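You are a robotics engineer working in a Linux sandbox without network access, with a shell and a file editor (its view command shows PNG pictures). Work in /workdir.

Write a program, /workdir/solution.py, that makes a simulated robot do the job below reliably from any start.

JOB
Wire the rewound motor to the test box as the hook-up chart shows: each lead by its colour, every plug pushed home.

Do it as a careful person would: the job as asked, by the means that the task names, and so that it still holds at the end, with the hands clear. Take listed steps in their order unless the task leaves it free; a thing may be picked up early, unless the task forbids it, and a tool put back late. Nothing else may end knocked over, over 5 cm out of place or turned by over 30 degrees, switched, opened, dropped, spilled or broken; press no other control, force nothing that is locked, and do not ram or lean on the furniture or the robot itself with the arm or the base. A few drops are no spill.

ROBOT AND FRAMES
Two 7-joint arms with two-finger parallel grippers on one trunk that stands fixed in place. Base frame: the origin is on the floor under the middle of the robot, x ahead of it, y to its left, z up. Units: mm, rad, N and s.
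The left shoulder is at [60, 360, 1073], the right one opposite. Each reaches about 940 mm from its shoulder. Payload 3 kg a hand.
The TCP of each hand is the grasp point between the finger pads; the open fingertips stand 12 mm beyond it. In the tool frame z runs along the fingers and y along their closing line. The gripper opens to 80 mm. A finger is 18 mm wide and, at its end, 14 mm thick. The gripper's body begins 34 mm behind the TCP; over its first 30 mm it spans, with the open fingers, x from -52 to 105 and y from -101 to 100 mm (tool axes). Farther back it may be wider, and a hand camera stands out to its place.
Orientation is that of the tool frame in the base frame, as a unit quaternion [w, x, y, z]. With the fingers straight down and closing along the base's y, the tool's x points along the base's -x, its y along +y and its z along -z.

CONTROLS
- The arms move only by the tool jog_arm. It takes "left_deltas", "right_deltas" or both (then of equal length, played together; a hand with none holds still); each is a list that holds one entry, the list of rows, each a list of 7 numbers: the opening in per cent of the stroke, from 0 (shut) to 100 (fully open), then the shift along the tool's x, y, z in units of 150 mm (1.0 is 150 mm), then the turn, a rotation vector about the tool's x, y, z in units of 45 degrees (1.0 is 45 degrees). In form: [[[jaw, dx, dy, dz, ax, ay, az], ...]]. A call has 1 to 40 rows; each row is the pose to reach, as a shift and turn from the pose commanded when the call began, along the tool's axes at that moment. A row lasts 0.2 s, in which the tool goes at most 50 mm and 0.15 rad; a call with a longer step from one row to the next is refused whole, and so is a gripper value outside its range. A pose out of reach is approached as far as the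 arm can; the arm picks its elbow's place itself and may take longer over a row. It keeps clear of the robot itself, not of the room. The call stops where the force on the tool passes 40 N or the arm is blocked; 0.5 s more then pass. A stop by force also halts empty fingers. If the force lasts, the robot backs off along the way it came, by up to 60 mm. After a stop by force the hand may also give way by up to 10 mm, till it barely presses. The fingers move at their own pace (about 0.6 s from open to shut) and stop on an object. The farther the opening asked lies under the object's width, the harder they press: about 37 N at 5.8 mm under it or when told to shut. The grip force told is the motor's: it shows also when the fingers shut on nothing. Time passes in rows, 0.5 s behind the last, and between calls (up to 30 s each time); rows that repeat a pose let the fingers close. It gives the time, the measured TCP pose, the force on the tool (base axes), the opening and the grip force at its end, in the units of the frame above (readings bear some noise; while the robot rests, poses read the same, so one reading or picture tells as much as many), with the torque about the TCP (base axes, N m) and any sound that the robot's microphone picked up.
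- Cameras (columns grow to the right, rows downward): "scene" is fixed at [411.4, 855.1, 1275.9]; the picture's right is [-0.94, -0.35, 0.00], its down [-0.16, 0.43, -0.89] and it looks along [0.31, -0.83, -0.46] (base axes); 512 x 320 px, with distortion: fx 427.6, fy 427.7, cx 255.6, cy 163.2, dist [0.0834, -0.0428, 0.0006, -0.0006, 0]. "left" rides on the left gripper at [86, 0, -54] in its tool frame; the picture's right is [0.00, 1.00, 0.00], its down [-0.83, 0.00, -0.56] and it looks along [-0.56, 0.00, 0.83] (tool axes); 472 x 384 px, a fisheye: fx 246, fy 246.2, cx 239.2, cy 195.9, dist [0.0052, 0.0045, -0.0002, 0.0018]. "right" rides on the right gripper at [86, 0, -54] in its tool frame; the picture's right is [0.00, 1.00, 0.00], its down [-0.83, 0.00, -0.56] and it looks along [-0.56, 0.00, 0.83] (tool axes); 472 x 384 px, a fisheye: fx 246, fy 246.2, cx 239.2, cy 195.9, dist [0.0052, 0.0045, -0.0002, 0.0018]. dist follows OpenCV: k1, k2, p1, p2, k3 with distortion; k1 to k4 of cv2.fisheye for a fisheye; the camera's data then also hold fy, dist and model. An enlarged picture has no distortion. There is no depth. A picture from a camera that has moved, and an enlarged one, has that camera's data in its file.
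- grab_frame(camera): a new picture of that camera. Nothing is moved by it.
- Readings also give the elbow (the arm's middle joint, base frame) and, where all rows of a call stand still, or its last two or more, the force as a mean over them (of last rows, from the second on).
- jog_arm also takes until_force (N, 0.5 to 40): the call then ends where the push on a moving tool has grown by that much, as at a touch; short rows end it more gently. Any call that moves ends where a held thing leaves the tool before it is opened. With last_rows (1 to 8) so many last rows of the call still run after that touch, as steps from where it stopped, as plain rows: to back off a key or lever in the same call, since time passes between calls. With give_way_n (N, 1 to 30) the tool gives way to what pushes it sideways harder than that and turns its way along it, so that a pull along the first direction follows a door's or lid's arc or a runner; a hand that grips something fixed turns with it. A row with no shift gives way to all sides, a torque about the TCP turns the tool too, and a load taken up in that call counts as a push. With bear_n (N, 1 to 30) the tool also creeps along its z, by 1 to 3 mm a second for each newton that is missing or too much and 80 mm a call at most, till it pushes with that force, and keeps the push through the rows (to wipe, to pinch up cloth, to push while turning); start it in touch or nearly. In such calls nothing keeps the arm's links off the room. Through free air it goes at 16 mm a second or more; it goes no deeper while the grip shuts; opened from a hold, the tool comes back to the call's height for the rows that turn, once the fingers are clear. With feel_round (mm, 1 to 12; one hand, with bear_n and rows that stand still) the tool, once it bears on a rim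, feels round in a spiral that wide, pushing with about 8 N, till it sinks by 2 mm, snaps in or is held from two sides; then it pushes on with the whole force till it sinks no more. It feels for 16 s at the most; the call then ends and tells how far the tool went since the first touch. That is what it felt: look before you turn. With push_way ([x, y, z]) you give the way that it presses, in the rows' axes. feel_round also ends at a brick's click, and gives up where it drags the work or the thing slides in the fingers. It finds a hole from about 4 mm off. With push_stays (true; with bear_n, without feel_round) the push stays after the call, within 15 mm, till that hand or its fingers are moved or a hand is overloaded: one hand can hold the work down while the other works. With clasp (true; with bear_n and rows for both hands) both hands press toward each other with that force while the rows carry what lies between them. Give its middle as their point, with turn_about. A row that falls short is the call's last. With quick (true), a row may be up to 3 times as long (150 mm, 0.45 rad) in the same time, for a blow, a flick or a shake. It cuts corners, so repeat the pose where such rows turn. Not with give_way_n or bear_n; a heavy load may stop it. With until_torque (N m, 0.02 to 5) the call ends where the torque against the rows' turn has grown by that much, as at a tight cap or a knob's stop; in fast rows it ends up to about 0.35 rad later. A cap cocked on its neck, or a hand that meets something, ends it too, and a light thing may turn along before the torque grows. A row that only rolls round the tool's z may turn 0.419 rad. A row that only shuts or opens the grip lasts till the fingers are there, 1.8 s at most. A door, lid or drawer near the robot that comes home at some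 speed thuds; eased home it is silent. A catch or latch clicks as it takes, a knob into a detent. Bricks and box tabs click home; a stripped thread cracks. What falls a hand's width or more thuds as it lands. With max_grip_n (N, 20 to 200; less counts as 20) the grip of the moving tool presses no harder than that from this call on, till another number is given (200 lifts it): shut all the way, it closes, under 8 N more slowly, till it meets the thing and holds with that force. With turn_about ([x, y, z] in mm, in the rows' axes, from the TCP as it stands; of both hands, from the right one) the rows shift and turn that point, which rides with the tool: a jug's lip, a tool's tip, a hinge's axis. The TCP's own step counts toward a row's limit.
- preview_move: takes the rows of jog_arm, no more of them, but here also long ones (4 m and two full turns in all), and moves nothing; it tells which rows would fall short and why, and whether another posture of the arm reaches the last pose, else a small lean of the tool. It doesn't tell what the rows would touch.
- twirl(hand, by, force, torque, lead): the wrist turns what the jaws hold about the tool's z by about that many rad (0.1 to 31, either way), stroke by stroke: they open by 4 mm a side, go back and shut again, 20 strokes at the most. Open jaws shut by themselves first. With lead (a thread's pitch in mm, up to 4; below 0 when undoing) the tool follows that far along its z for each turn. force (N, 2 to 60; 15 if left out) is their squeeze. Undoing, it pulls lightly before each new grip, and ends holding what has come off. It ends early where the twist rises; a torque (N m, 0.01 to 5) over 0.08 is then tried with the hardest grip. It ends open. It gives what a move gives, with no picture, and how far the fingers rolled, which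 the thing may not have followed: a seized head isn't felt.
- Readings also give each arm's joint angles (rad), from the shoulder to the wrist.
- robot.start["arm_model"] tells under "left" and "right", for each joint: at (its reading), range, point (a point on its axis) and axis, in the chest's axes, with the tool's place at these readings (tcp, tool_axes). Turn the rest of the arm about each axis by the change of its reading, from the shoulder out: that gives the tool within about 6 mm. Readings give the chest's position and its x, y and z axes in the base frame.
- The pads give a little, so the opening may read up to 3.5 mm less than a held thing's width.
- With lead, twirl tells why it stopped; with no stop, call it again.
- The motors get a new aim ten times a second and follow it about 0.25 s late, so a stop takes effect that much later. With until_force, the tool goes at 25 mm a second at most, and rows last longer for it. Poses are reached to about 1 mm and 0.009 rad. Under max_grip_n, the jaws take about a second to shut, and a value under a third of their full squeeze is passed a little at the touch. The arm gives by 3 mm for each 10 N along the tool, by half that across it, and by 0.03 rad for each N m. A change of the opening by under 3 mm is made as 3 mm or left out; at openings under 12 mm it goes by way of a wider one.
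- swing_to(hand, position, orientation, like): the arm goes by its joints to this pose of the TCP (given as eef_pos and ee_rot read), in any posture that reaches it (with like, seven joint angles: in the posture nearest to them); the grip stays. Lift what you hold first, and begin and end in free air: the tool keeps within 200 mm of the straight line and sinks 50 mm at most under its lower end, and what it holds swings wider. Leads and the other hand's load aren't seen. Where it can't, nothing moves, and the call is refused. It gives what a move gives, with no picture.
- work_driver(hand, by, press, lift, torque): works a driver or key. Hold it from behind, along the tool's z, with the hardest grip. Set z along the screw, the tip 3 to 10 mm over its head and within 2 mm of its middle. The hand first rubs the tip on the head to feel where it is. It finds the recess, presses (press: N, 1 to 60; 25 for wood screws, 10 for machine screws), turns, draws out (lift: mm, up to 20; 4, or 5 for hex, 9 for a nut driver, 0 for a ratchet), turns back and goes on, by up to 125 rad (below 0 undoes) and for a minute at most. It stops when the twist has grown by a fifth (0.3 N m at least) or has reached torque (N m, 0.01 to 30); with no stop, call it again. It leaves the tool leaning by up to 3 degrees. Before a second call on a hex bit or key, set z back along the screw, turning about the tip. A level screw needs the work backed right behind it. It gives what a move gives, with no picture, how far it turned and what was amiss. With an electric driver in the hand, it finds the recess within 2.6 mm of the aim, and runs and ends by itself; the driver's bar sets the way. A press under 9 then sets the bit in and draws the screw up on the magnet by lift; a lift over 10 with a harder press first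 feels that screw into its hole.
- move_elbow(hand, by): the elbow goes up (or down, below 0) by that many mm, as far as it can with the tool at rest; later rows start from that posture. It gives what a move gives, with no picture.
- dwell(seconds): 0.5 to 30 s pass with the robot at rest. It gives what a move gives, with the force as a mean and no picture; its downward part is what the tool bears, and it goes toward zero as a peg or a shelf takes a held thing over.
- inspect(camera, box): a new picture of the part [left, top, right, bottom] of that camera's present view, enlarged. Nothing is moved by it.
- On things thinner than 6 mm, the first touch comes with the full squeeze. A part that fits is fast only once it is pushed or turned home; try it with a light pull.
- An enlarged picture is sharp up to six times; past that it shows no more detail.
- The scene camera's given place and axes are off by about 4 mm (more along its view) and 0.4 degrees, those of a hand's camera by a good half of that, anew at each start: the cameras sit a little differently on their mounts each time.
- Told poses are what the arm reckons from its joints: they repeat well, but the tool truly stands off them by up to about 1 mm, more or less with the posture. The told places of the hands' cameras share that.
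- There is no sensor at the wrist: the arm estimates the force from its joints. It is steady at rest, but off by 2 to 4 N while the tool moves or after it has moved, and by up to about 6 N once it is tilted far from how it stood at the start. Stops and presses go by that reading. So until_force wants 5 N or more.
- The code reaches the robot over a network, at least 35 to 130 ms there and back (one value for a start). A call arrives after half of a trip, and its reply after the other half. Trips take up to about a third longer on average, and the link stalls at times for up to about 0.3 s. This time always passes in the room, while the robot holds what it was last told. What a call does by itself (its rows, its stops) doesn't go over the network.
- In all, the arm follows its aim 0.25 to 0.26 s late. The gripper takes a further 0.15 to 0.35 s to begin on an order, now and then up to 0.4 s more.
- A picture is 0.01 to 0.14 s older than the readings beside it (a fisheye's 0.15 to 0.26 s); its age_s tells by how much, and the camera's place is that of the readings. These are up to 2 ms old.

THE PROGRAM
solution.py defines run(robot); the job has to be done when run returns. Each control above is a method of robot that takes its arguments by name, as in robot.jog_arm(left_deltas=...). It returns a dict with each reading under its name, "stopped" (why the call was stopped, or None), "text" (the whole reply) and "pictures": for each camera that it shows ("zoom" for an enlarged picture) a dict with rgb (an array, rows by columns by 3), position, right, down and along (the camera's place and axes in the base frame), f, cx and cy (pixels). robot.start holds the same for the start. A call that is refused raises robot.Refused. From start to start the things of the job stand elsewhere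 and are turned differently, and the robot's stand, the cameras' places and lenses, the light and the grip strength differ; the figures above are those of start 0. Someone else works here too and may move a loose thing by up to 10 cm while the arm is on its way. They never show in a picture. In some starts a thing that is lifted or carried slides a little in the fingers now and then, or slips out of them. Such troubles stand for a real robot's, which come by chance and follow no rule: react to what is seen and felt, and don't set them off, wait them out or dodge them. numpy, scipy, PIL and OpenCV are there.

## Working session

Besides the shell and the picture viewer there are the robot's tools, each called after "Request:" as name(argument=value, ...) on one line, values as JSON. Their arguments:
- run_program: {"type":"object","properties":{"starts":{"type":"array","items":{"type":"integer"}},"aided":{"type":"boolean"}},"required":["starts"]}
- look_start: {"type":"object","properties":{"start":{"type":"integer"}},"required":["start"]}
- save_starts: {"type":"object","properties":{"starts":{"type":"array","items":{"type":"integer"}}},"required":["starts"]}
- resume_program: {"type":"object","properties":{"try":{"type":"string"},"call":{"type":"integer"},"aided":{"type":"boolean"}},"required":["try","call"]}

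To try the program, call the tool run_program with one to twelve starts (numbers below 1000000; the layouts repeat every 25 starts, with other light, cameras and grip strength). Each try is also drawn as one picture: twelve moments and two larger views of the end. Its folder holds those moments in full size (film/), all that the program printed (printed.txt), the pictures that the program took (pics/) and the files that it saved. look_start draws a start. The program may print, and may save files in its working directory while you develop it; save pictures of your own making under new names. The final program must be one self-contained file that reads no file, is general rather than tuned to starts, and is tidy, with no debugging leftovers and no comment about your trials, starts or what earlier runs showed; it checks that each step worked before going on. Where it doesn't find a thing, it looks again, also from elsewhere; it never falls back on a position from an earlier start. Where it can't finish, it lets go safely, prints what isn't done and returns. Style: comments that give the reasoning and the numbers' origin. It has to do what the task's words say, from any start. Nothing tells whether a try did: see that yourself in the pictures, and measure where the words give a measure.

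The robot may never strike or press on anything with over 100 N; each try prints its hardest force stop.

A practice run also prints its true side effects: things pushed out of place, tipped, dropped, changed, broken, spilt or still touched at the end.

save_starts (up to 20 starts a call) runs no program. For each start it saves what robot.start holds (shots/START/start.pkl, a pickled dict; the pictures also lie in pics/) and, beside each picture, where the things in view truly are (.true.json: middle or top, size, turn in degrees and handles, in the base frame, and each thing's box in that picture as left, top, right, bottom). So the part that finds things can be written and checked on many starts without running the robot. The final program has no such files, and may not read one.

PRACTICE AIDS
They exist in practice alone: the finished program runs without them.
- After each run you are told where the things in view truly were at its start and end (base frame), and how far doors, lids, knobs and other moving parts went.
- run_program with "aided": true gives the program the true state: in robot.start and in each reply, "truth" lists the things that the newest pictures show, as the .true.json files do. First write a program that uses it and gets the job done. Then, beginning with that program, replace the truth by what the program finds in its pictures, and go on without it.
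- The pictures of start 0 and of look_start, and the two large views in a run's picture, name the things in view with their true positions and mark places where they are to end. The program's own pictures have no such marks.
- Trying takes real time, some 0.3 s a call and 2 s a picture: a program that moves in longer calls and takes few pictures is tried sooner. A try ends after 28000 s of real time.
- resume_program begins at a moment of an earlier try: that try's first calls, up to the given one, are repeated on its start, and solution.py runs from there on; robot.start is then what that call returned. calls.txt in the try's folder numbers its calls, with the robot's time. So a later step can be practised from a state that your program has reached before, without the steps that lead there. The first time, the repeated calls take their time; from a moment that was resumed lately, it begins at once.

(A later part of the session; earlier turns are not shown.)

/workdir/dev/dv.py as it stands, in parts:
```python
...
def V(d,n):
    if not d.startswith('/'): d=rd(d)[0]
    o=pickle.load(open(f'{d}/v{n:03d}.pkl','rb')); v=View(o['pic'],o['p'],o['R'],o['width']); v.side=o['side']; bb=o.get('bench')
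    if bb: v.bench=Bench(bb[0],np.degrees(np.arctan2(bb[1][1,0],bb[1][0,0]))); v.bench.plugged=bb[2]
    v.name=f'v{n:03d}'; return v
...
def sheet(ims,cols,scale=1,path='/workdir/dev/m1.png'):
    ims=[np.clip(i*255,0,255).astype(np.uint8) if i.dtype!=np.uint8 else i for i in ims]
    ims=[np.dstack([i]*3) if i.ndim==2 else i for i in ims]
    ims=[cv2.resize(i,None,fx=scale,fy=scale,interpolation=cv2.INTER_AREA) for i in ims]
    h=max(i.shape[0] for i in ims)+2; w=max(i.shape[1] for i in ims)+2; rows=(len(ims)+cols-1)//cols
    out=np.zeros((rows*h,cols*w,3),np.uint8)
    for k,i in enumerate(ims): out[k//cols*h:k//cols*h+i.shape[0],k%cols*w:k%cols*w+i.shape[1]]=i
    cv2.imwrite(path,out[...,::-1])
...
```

Request:
run_program(starts=[0])

```text
start 0: the program ran to its end; ended at 316 s after 243 calls; force stops 1, the hardest at 40 N; side effects: none; picture: runs/014_start0/film.png
truly, at the start (base frame, mm): red test lead middle [614.0, 246.0, 722.0]; red plug middle [560.0, 155.0, 726.0], turned -13.0 degrees; red plug middle [602.0, 141.0, 726.0], turned 148.0 degrees; blue test lead middle [604.0, -404.0, 723.0]; blue plug middle [575.0, -303.0, 726.0], turned 173.0 degrees; blue plug middle [619.0, -300.0, 726.0], turned 116.0 degrees; yellow test lead middle [691.0, 324.0, 722.0]; yellow plug middle [655.0, 225.0, 726.0], turned -5.0 degrees; yellow plug middle [698.0, 219.0, 726.0], turned 164.0 degrees; black test lead middle [679.0, -416.0, 723.0]; black plug middle [665.0, -311.0, 726.0], turned 165.0 degrees; black plug middle [709.0, -315.0, 726.0], turned 5.0 degrees; green test lead middle [799.0, 270.0, 722.0]; green plug middle [795.0, 165.0, 726.0], turned 15.0 degrees; green plug middle [838.0, 172.0, 726.0], turned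 -176.0 degrees; white test lead middle [757.0, -358.0, 723.0]
truly, at the end (base frame, mm): red test lead middle [788.0, 54.0, 784.0]; red plug middle [762.0, 10.0, 772.0], turned -180.0 degrees; red plug middle [667.0, 103.0, 731.0], turned -97.0 degrees; blue test lead middle [827.0, -150.0, 781.0]; blue plug middle [763.0, -150.0, 780.0], turned 9.0 degrees; blue plug middle [739.0, -202.0, 728.0], turned -62.0 degrees; yellow test lead middle [801.0, 19.0, 806.0]; yellow plug middle [762.0, -70.0, 772.0], turned -169.0 degrees; yellow plug middle [724.0, 118.0, 732.0], turned -39.0 degrees; black test lead middle [808.0, -124.0, 806.0]; black plug middle [762.0, -30.0, 772.0], turned -5.0 degrees; black plug middle [760.0, -221.0, 729.0], turned -76.0 degrees; green test lead middle [743.0, 95.0, 755.0]; green plug middle [762.0, 50.0, 772.0], turned -178.0 degrees; green plug middle [850.0, 132.0, 726.0], turned 95.0 degrees; white test lead middle [732.0, -171.0, 766.0]
36 left t 211.3
red [<red [561.5 158.2 725.8] yaw -109 dip -0 s 0.98>, <red [602.8 144.3 725.8] yaw -108 dip -0 s 0.97>, <red [643.6 245.3 725.8] yaw 64 dip -0 s 0.51>, <red [575.  198.6 725.8] yaw 71 dip -0 s 0.50>] 4.6
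lean [-1.  0.  0.] [<red [561.5 158.2 725.8] yaw -109 dip -0 s 0.98>, <red [602.8 144.3 725.8] yaw -108 dip -0 s 0.97>] 4.66
   picture 37 left t 215.9
   close <red [560.8 157.4 725.8] yaw -109 dip -0 s 0.99>
   picture 38 left t 217.2
   close <red [560.9 157.  725.8] yaw -109 dip -0 s 0.99>
   gripped 10.8 z -0.56
   picture 39 left t 228.8
   held [ 0.84  0.25 -0.13  0.23 -0.55 -0.01] fit 6.97 base 2.46 tip [21.94 -0.09 36.16]
   picture 40 left t 230.3
   picture 41 left t 231.7
   picture 42 left t 231.7
   held [-0.22 -0.81 -0.81 -0.07 -0.19 -0.01] fit 7.24 base 2.6 tip [21.18 -1.02 36.59]
   hole [ 2.22  2.83 -1.46] 0.72 tilt [ 0. -0. -1.]
   poke 0 0 [ 0.98 -0.29 -5.23] [0.9 2.  4.5]
   pushed 15.81 [  1.23  -0.56 -15.81] [-6.   8.6 28.1] ['heard: snap']
   after [  1.23  -0.56 -15.81] [-6.1  8.6 28.1] [  0.65   0.15 -10.01]
   open [  1.23  -0.46 -15.81] [0.4 1.1 2.4]
   picture 43 left t 253.1
   picture 44 left t 254.7
yellow [<yellow [654.4 229.3 725.8] yaw -98 dip -0 s 0.92>, <yellow [697.6 223.3 725.8] yaw -97 dip -0 s 0.88>, <yellow [718.1 339.9 725.8] yaw 80 dip -0 s 0.59>, <yellow [721.  362.3 725.8] yaw 87 dip -0 s 0.56>] 4.73
lean [-1.  0.  0.] [<yellow [654.4 229.3 725.8] yaw -98 dip -0 s 0.92>, <yellow [697.6 223.3 725.8] yaw -97 dip -0 s 0.88>] 4.79
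   picture 45 left t 258.7
   close <yellow [655.8 227.6 725.8] yaw -98 dip -0 s 0.98>
   picture 46 left t 260.0
   close <yellow [654.7 226.7 725.8] yaw -98 dip -0 s 0.98>
   gripped 10.8 z -0.46
   picture 47 left t 271.6
   held [-0.16 -0.59 -3.14 -0.22 -0.47  0.  ] fit 6.64 base 2.31 tip [17.85 -0.89 37.35]
   picture 48 left t 273.1
   picture 49 left t 274.5
   picture 50 left t 274.5
   held [ 0.13  0.16 -0.23 -0.04 -0.39 -0.  ] fit 6.63 base 2.34 tip [17.76 -0.99 37.61]
   hole [ 2.37  2.84 -1.39] 0.83 tilt [ 0.   -0.01 -1.  ]
   poke 0 0 [ 0.73 -0.62 -0.3 ] [1.  0.1 9.4]
   poke 1 0 [ 0.58 -0.41 -5.78] [1.3 1.6 4.9]
   pushed 16.24 [  1.38  -0.22 -16.24] [-6.5 10.4 28.3] ['heard: snap']
   after [  1.38  -0.22 -16.24] [-5.6  9.9 26.6] [-0.13  0.36 -9.83]
   open [  1.36  -0.12 -16.23] [1.4 0.5 2.1]
   picture 51 left t 298.3
   picture 52 left t 299.7
   picture 53 right t 309.3
   picture 54 right t 310.9
   picture 55 right t 313.9
   picture 56 right t 315.5
```

```bash
cd /workdir && grep -v picture runs/014_start0/printed.txt | cut -c1-220 | head -60; ls runs/014_start0/film; cd dev; python - <<'E'
from dv import *
sheet([V('014',n).rgb[::-1,::-1] for n in(51,52,53,54,55,56)],3,1)
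E
```

```text
grid 0.96 0.95 1.0 0.22
   stopped right [622.9 -53.3 773.4] stopped in row 5 (right hand): the force on the tool changed by as much as was asked; the commanded pose now lies on the row's line, as far along as the tool got [0.2 0.2 0.4]
touch 759.8 seen [644.82 -53.32 759.63]
blue [<blue [ 572.9 -309.   725.8] yaw 96 dip -0 s 0.97>, <blue [ 617.  -305.6  725.8] yaw 94 dip -0 s 0.94>] 5.69
lean [-1.  0.  0.] [<blue [ 572.9 -309.   725.8] yaw 96 dip -0 s 0.97>, <blue [ 617.  -305.6  725.8] yaw 94 dip -0 s 0.94>] 5.75
   close <blue [ 573.4 -303.9  725.8] yaw 95 dip -0 s 0.98>
   close <blue [ 572.9 -304.6  725.8] yaw 95 dip -0 s 0.98>
   gripped 11.3 z -0.36
   held [ 0.26 -2.27  0.85 -0.03 -0.49 -0.  ] fit 6.8 base 2.03 tip [20.79 -2.57 34.5 ]
   held [-0.07  0.15 -0.07  0.03  0.17 -0.  ] fit 6.96 base 2.24 tip [20.7  -2.32 34.49]
   hole [0.36 1.08 0.18] 0.81 tilt [-0.  0. -1.]
   poke 0 0 [ 0.49  0.58 -0.06] [-1.5 -0.3 11.6]
   poke 1 0 [ 2.71  0.03 -5.07] [3.  0.1 3.7]
   pushed 8.81 [ 2.86  0.42 -8.81] [-11.3  -0.3  28.3] []
   after [ 2.86  0.42 -8.81] [-11.5  -0.3  28.2] [-0.07  2.09 -3.51]
   pushed 8.8 [ 2.96  0.42 -8.8 ] [-11.8  -0.6  30. ] []
   after [ 2.96  0.42 -8.8 ] [-12.   -0.4  30. ] [-0.07  2.09 -3.51]
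   open [ 2.96  0.42 -8.9 ] [ 0.8  1.  -0.5]
white [<white [ 766.8 -257.2  725.8] yaw 72 dip -0 s 0.94>, <white [ 808.7 -271.4  725.8] yaw 71 dip -0 s 0.93>] 5.81
   no room <white [ 808.7 -271.4  725.8] yaw 71 dip -0 s 0.93> leaning
lean [-1.  0.  0.] [<white [ 766.8 -257.2  725.8] yaw 72 dip -0 s 0.94>] 5.86
   close <white [ 765.9 -253.9  725.8] yaw 73 dip -0 s 0.99>
   close <white [ 766.3 -253.8  725.8] yaw 73 dip -0 s 0.99>
   gripped 10.9 z 0.34
   held [ 1.02 -2.45  2.6   0.08 -0.12 -0.  ] fit 6.14 base 2.04 tip [22.93 -2.53 35.06]
   held [-0.18  0.   -0.74 -0.07  0.05 -0.  ] fit 6.03 base 2.32 tip [22.24 -2.51 35.48]
   hole [-0.25  1.21  0.46] 0.81 tilt [ 0.  0. -1.]
   poke 0 0 [ 1.61 -0.18 -4.65] [3.1 0.9 2. ]
   pushed 7.15 [ 3.1   0.62 -7.15] [-6.  -0.5 26.9] []
   after [ 3.1   0.63 -7.15] [-6.1 -0.5 26.9] [ 0.65  2.16 -2.51]
   pushed 7.23 [ 3.27  0.69 -7.23] [-7.5 -0.8 30.3] []
   after [ 3.27  0.62 -7.23] [-7.5 -0.8 30.2] [ 0.65  2.16 -2.61]
   open [ 3.05  0.72 -7.22] [ 0.1  0.1 -0.7]
black [<black [ 663.4 -317.3  725.8] yaw 86 dip -0 s 0.78>, <black [ 705.4 -315.5  734.4] yaw 69 dip 50 s 0.67>] 5.6
lean [-1.  0.  0.] [<black [ 663.4 -317.3  725.8] yaw 86 dip -0 s 0.78>] 5.65
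   close <black [ 664.  -312.5  725.8] yaw 85 dip -0 s 0.87>
   close <black [ 663.9 -312.8  725.8] yaw 85 dip -0 s 0.82>
   gripped 10.9 z 0.34
   held [ 1.29 -2.16  2.87  0.42 -0.22 -0.01] fit 7.92 base 2.4 tip [23.08 -2.29 34.67]
   held [-0.36 -0.06 -0.56 -0.07 -0.2  -0.01] fit 7.76 base 2.31 tip [22.39 -2.49 34.83]
   hole [ 2.07  1.21 -1.  ] 0.75 tilt [ 0. -0. -1.]
   poke 0 0 [ 0.29  0.09 -4.22] [0.2 0.4 4.8]
   pushed 15.58 [  0.98   0.66 -15.58] [-8.3 -1.2 27.7] ['heard: snap']
   after [  1.06   0.66 -15.57] [-8.5 -1.4 27.8] [  0.37   2.4  -11.38]
   open [  0.98   0.58 -15.68] [0.5 0.4 0.8]
green [<green [837.  176.7 725.8] yaw -78 dip -0 s 0.86>, <green [793.9 168.9 725.8] yaw -80 dip -0 s 0.85>] 6.36
   no room <green [837.  176.7 725.8] yaw -78 dip -0 s 0.86> leaning
lean [-1.  0.  0.] [<green [793.9 168.9 725.8] yaw -80 dip -0 s 0.85>] 6.41
   close <green [795.2 167.2 725.8] yaw -80 dip -0 s 0.99>
   close <green [794.2 166.9 725.8] yaw -81 dip -0 s 0.99>
   gripped 10.8 z -0.66
   held [ 0.78 -0.17  0.69  0.25 -0.76 -0.  ] fit 9.13 base 2.45 tip [21.56 -0.64 34.7 ]
   held [-0.28  0.18 -0.66  0.12 -0.1  -0.  ] fit 9.34 base 2.61 tip [20.94 -0.53 34.91]
   hole [ 3.7   2.69 -1.81] 0.48 tilt [-0. -0. -1.]
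   poke 0 0 [ 0.33  0.37 -4.88] [1.7 0.8 5.7]
   stopped left [759.3  49.9 782.1] stopped in row 6 (left hand): the force on the tool passed its limit at 40 N (the readings are from after the stop); the commanded pose is now the measured one [1.5 0.6 2.2]
   pushed 15.05 [  0.45  -0.71 -15.05] [1.5 0.6 2.2] ['heard: snap']
   after [  0.45  -0.71 -15.05] [1.2 0.6 2. ] [0. 0. 0.]
   open [  0.35  -0.71 -15.05] [1.2 0.6 1.8]
red [<red [561.5 158.2 725.8] yaw -109 dip -0 s 0.98>, <red [602.8 144.3 725.8] yaw -108 dip -0 s 0.97>, <red [643.6 245.3 725.8] yaw 64 dip -0 s 0.51>, <red [575.  198.6 725.8] yaw 71 dip -0 s 0.50>] 4.6
00_0s.png
01_20s.png
02_43s.png
03_64s.png
04_81s.png
05_106s.png
06_128s.png
07_159s.png
08_188s.png
09_221s.png
10_278s.png
11_316s.png
```

View /workdir/dev/m1.png

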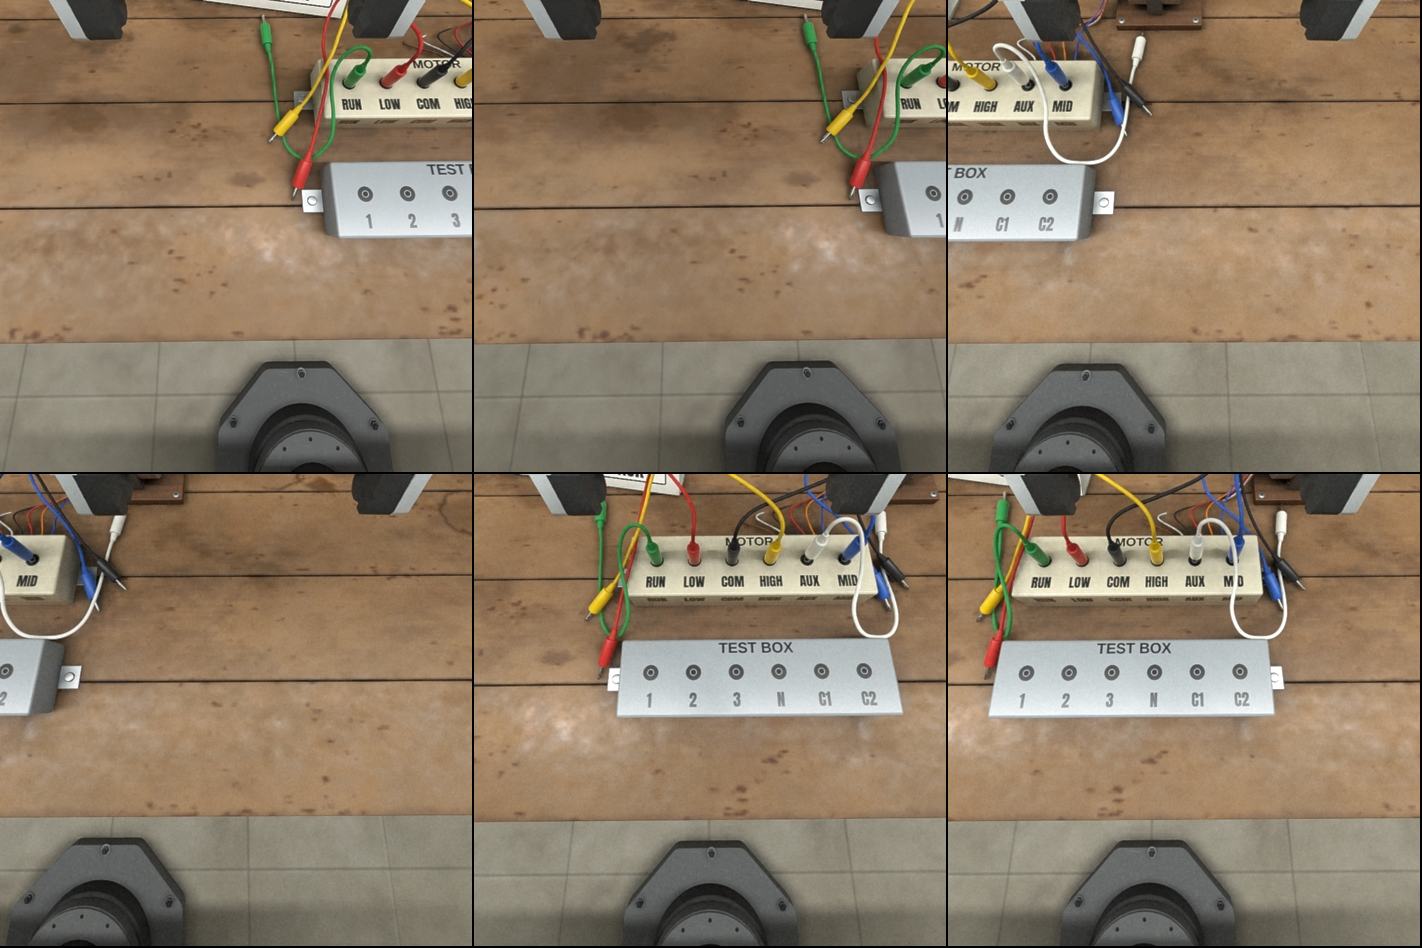

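View /workdir/runs/014_start0/film.png

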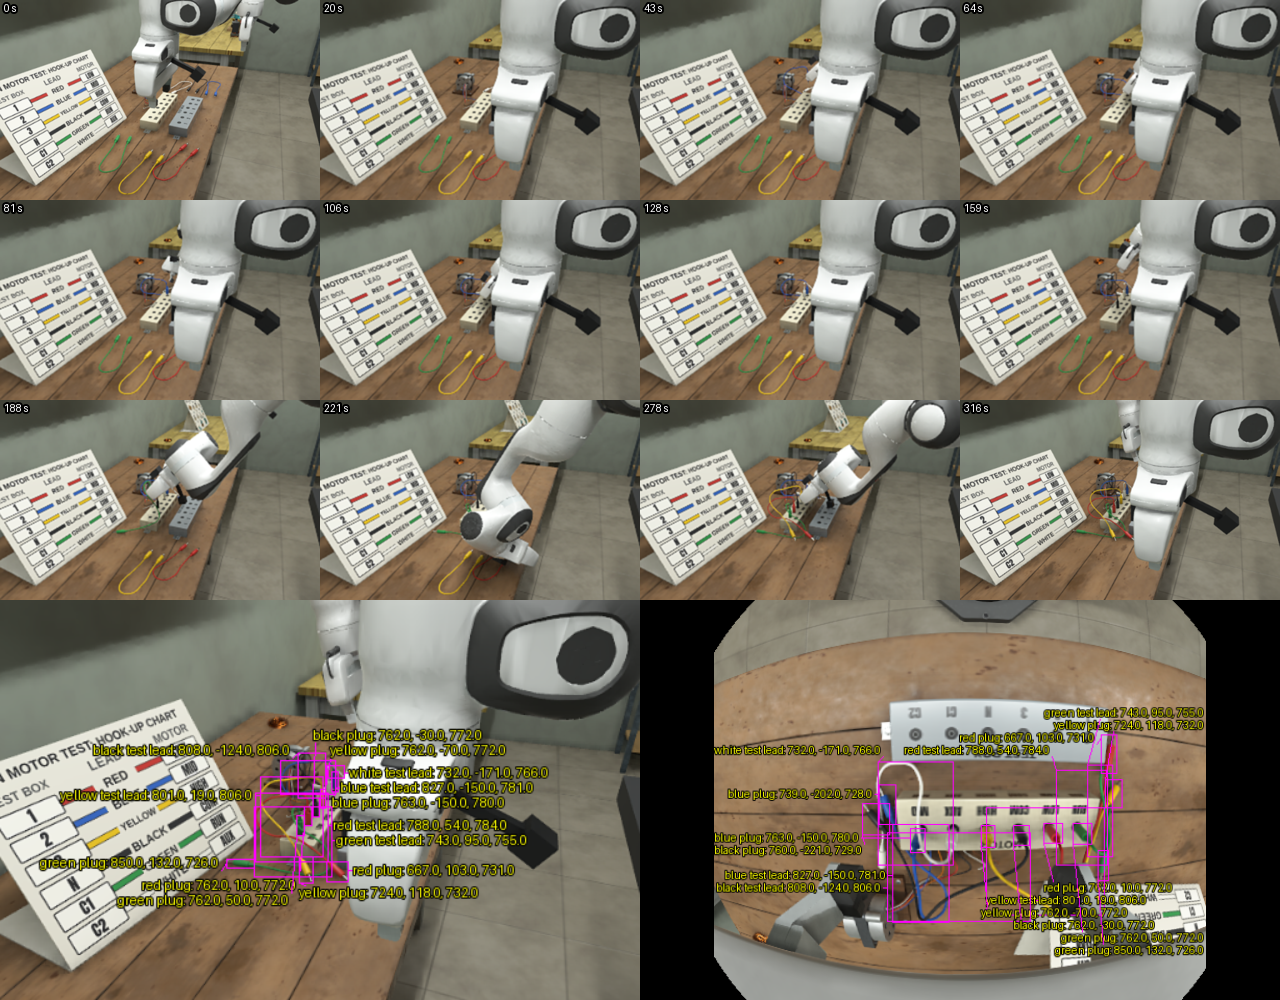

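```bash
cd /workdir && head -70 runs/014_start0/calls.txt | tr '\n' ';'
```

```text
1 0.9 s jog_arm;2 2.9 s jog_arm;3 3.0 s grab_frame;4 5.4 s jog_arm;5 6.2 s jog_arm;6 7.6 s jog_arm;7 8.6 s jog_arm;8 9.9 s jog_arm;9 12.6 s swing_to;10 14.3 s jog_arm;11 14.4 s grab_frame;12 16.2 s swing_to;13 17.5 s swing_to;14 19.7 s swing_to;15 21.4 s swing_to;16 23.2 s jog_arm;17 23.2 s inspect;18 25.0 s jog_arm;19 25.0 s inspect;20 28.0 s swing_to;21 29.9 s jog_arm;22 29.9 s inspect;23 31.1 s jog_arm;24 31.2 s inspect;25 32.2 s jog_arm;26 33.5 s jog_arm;27 35.1 s jog_arm;28 36.7 s jog_arm;29 38.5 s swing_to;30 40.4 s swing_to;31 41.3 s jog_arm;32 41.4 s inspect;33 42.8 s jog_arm;34 42.8 s inspect;35 44.2 s jog_arm;36 44.2 s inspect;37 44.4 s inspect;38 47.4 s jog_arm;39 50.4 s jog_arm;40 52.1 s jog_arm;41 53.3 s jog_arm;42 54.9 s jog_arm;43 58.4 s jog_arm;44 59.2 s jog_arm;45 62.7 s jog_arm;46 63.5 s jog_arm;47 65.7 s jog_arm;48 66.8 s jog_arm;49 68.4 s jog_arm;50 70.0 s swing_to;51 71.5 s swing_to;52 73.4 s jog_arm;53 73.5 s inspect;54 75.1 s jog_arm;55 75.1 s inspect;56 77.6 s swing_to;57 79.2 s swing_to;58 80.7 s jog_arm;59 80.8 s inspect;60 82.0 s jog_arm;61 82.0 s inspect;62 83.0 s jog_arm;63 84.4 s jog_arm;64 85.9 s jog_arm;65 87.7 s jog_arm;66 89.2 s swing_to;67 91.0 s swing_to;68 92.0 s jog_arm;69 92.0 s inspect;70 93.4 s jog_arm;
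```

```bash
cd /workdir; ls; ls dev dev/src runs; cat dev/build.py; cat dev/src/a_geo.py
```

```text
dev
pics
runs
shots
solution.py
start0
dev:
base.py
build.py
cam.py
dv.py
e1.py
e2.py
kin.py
lib.py
m1.png
m2.png
m3.png
mont.py
show.py
src
t1.py
t2.py
t3.py
t4.py
t5.py

dev/src:
a_geo.py
b_arm.py
c_bench.py
d_plugs.py
e_fine.py
f_job.py

runs:
002_start1
003_start0
004_start0
005_start0
006_start0
007_start0
008_start0
009_start0
010_start0
011_start0
012_start0
013_start25
013_start26
013_start27
013_start28
013_start29
013_start30
013_start31
013_start32
013_start33
013_start34
013_start35
013_start36
014_start0
import sys, glob, re
final = '--final' in sys.argv
parts = [a for a in sys.argv[1:] if not a.startswith('--')]
files = sorted(glob.glob('/workdir/dev/src/[a-y]_*.py')) + ['/workdir/dev/' + (parts[0] if parts else 'src/z_run.py')]
text = ''.join(open(f).read() for f in files)
open('/workdir/dev/lib.py', 'w').write(text)
if final:
    text = ''.join(l for l in text.splitlines(True) if not l.rstrip().endswith('#DBG'))
    text = re.sub(r'\n{4,}', '\n\n\n', text)
open('/workdir/solution.py', 'w').write(text)
compile(text, 'solution.py', 'exec')
print(len(text.splitlines()), 'lines')
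import cv2
import numpy as np
from scipy import ndimage
from scipy.spatial.transform import Rotation
import pickle, time  #DBG
np.set_printoptions(precision=2, suppress=True, linewidth=200)  #DBG

X, Y, Z = np.eye(3)


# ---------------------------------------------------------------- geometry

def norm(v):
    return np.linalg.norm(v, axis=-1)


def unit(v):
    v = np.asarray(v, float)
    return v / (norm(v)[..., None] + 1e-12)


def level(v):
    """The horizontal part of a vector."""
    return np.asarray(v, float) * (1, 1, 0)


def heading(degrees):
    a = np.radians(degrees)
    return np.stack([np.cos(a), np.sin(a), np.zeros_like(a)], -1)


def turn(axis, degrees):
    return Rotation.from_rotvec(unit(axis) * np.radians(degrees)).as_matrix()


def rotvec(R):
    return Rotation.from_matrix(R).as_rotvec()


def frame(z, x):
    """The tool frame whose fingers point along z, with the camera on the side of x."""
    z = unit(z)
    x = unit(x - z * (x @ z))
    return np.column_stack([x, np.cross(z, x), z])


def ramp(value, zero, one):
    return np.clip((value - zero) / (one - zero), 0, 1)


# ---------------------------------------------------------------- the hand's shape (tool frame)

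CAMERA = np.array([86.0, 0, -54])
CAMERA_AXES = np.array([[0, 1, 0], [-0.83, 0, -0.56], [-0.56, 0, 0.83]])     # right, down, along
FINGERTIP = 12.5


def block(x, y, z):
    """Points on the surface of a box, 11 mm apart at most, so that no plug slips between them."""
    lines = [np.linspace(a, b, int(np.ceil(abs(b - a) / 11)) + 1) for a, b in (x, y, z)]
    points = np.stack(np.meshgrid(*lines, indexing="ij"), -1)
    shell = np.ones(points.shape[:3], bool)
    shell[1:-1, 1:-1, 1:-1] = False
    return points[shell]


FINGER = block((-9, 9), (0, 14), (-34, FINGERTIP))
FINGER[:, 1] *= 1 + 0.8 * ramp(FINGER[:, 2], 0, -25)        # 14 mm thick at its end, 25 at its root
RIGID_PARTS = [block((-21, 21), (-101, 101), (-56, -34)),                       # palm
               block((-30, 30), (-101, 101), (-105, -67)),                      # body
               block((-42, 42), (-42, 42), (-160, -116)),                       # wrist
               block((-52, -28), (-18, 18), (-80, -44)),                        # the camera's counterweight
               block((30, 75), (-5, 5), (-88, -78)),                            # its bracket
               CAMERA + block((-14, 14), (-10, 12), (-23, 0)) @ CAMERA_AXES]    # the camera


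def hand_parts(opening):
    """The two fingers, then the rest of the hand."""
    finger = FINGER + (0, opening / 2, 0)
    return [finger, finger * (1, -1, 1), *RIGID_PARTS]


# ---------------------------------------------------------------- pictures

# In the plane of log red/green and log blue/green, where grey lies at the origin:
WOOD = (0.25, -0.29)
# Direction in degrees, and the strength of a pixel that is half lead and half background.
HUES = {"red": (-6, 0.45), "yellow": (-83, 0.58), "green": (-143, 0.28), "blue": (129, 0.24)}


class View:
    """A picture of a hand camera (fisheye) or an enlarged part of it (pinhole)."""

    def __init__(self, pic, p, R, width):
        self.p, self.R, self.width = p, R, width        # how its hand stood
        self.pic = pic  #DBG
        self.rgb = np.ascontiguousarray(pic["rgb"])
        self.eye = np.array(pic["position"], float)
        # The axes are told with few digits; the nearest true rotation is better than they are.
        u, _, vt = np.linalg.svd(np.array([pic["right"], pic["down"], pic["along"]], float))
        self.axes = u @ vt
        self.focal = np.array([pic["f"], pic.get("fy", pic["f"])])
        self.centre = np.array([pic["cx"], pic["cy"]])
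        self.fisheye = pic["dist"] if pic.get("model") == "fisheye" else None
        self.tones, self.maps, self.bench = None, {}, None

    def project(self, points):
        c = (np.asarray(points, float) - self.eye) @ self.axes.T
        if self.fisheye is None:
            scale = 1 / np.maximum(c[..., 2], 1e-3)
        else:
            r = norm(c[..., :2]) + 1e-9
            t = np.arctan2(r, c[..., 2])
            scale = t * np.polyval([*self.fisheye[::-1], 1], t * t) / r
        return c[..., :2] * scale[..., None] * self.focal + self.centre

    def ray(self, pixel):
        a = (np.asarray(pixel, float) - self.centre) / self.focal
        if self.fisheye is None:
            return unit(np.concatenate([a, np.ones_like(a[..., :1])], -1)) @ self.axes
        t = r = norm(a)[..., None] + 1e-9
        for _ in range(5):
            t = r / np.polyval([*self.fisheye[::-1], 1], t * t)
        return np.concatenate([np.sin(t) * a / r, np.cos(t)], -1) @ self.axes

    def on_plane(self, pixel, z):
        d = self.ray(pixel)
        return self.eye + d * (z - self.eye[2]) / np.minimum(d[..., 2:], -1e-3)

    def sample(self, image, points):
        """Values of an image of this view at points in space; 0 outside it."""
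        return sample(image, self.project(points))

    def colours(self):
        """Log brightness and chroma (log red/green, log blue/green), freed of exposure and colour cast."""
        if self.tones is None:
            c = np.log(cv2.GaussianBlur(self.rgb.astype(np.float32), (0, 0), 0.7) + 8)
            light, chroma = c.mean(-1), c[..., [0, 2]] - c[..., [1]]
            # The bench's wood fills most of a picture that looks down, and serves as the reference.
            some, wood = chroma[::4, ::4].reshape(-1, 2), np.array(WOOD)
            for reach in (0.25, 0.15, 0.1):
                near = some[norm(some - wood) < reach]
                wood = np.median(near, 0) if len(near) else wood
            # Brightness is taken against the wood close by, since the arm casts shadows.
            weight = (norm(chroma - wood) < 0.1).astype(np.float32) + 1e-4
            around = cv2.blur(light * weight, (91, 91)) / cv2.blur(weight, (91, 91))
            self.tones = np.dstack([light - around, chroma - wood + WOOD]).astype(np.float32)
        return self.tones

    def likeness(self, colour):
        """For each pixel, from 0 to 1, how well it fits a lead of this colour (or the wood)."""
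        if colour not in self.maps:
            light, a, b = np.moveaxis(self.colours(), -1, 0)
            if colour in HUES:
                (cos, sin, _), half = heading(HUES[colour][0]), HUES[colour][1]
                fit = ramp(a * cos + b * sin - np.abs(b * cos - a * sin), half - 0.12, half + 0.12)
            elif colour == "wood":
                fit = ramp(np.hypot(a - WOOD[0], b - WOOD[1]), 0.25, 0.15)
            else:
                shade = ramp(light, 0.15, -0.1) if colour == "black" else ramp(light, 0.12, 0.36)
                # Along the edge of a blue thing, blue and brown mix to grey.
                fit = ramp(np.hypot(a, b), 0.29, 0.17) * shade * (1 - cv2.dilate(self.likeness("blue"), np.ones((7, 7))))
                fit = fit * self.outside(self.bench.solids, 7)       # the boxes and the motor are grey too
            own = [self.p + part @ self.R.T for part in hand_parts(self.width)[:3]]
            self.maps[colour] = (fit * self.outside(own, 9)).astype(np.float32)
        return self.maps[colour]

    def softened(self, colour, distance):
        """The likeness blurred by about 1 mm at that distance, so that a fit has one top and no plateau."""
        key = colour, max(round(0.9 * self.focal[0] / distance), 1)
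        if key not in self.maps:
            self.maps[key] = cv2.GaussianBlur(self.likeness(colour), (0, 0), key[1] - 0.3)
        return self.maps[key]

    def outside(self, solids, margin):
        """1 outside the outlines of convex solids, each given as points."""
        mask = np.ones(self.rgb.shape[:2], np.uint8)
        for points in solids:
            points = points[unit(points - self.eye) @ self.axes[2] > 0.2]
            if len(points) > 2:
                cv2.fillConvexPoly(mask, cv2.convexHull(self.project(points).astype(np.int32)), 0)
        return cv2.erode(mask, np.ones((margin, margin)))


def sample(image, pixels):
    flat = pixels.reshape(-1, 2).astype(np.float32)
    # cv2.remap takes maps of under 32768 columns, so the list is folded.
    folded = np.resize(flat, (len(flat) // 4096 + 1, min(len(flat), 4096), 2))
    out = cv2.remap(image, folded, None, cv2.INTER_LINEAR)
    return out.reshape(-1, *image.shape[2:])[:len(flat)].reshape(pixels.shape[:-1] + image.shape[2:])


def grid(x0, x1, y0, y1, z, step):
    """Points of a horizontal plane, indexed [x, y]."""
    gx, gy = np.meshgrid(np.arange(x0, x1, step), np.arange(y0, y1, step), indexing="ij")
    return np.stack([gx, gy, np.full(gx.shape, float(z))], -1)


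def log(*a):  #DBG
    print(*[round(x, 2) if isinstance(x, (float, np.floating)) else x for x in a], flush=True)  #DBG
```

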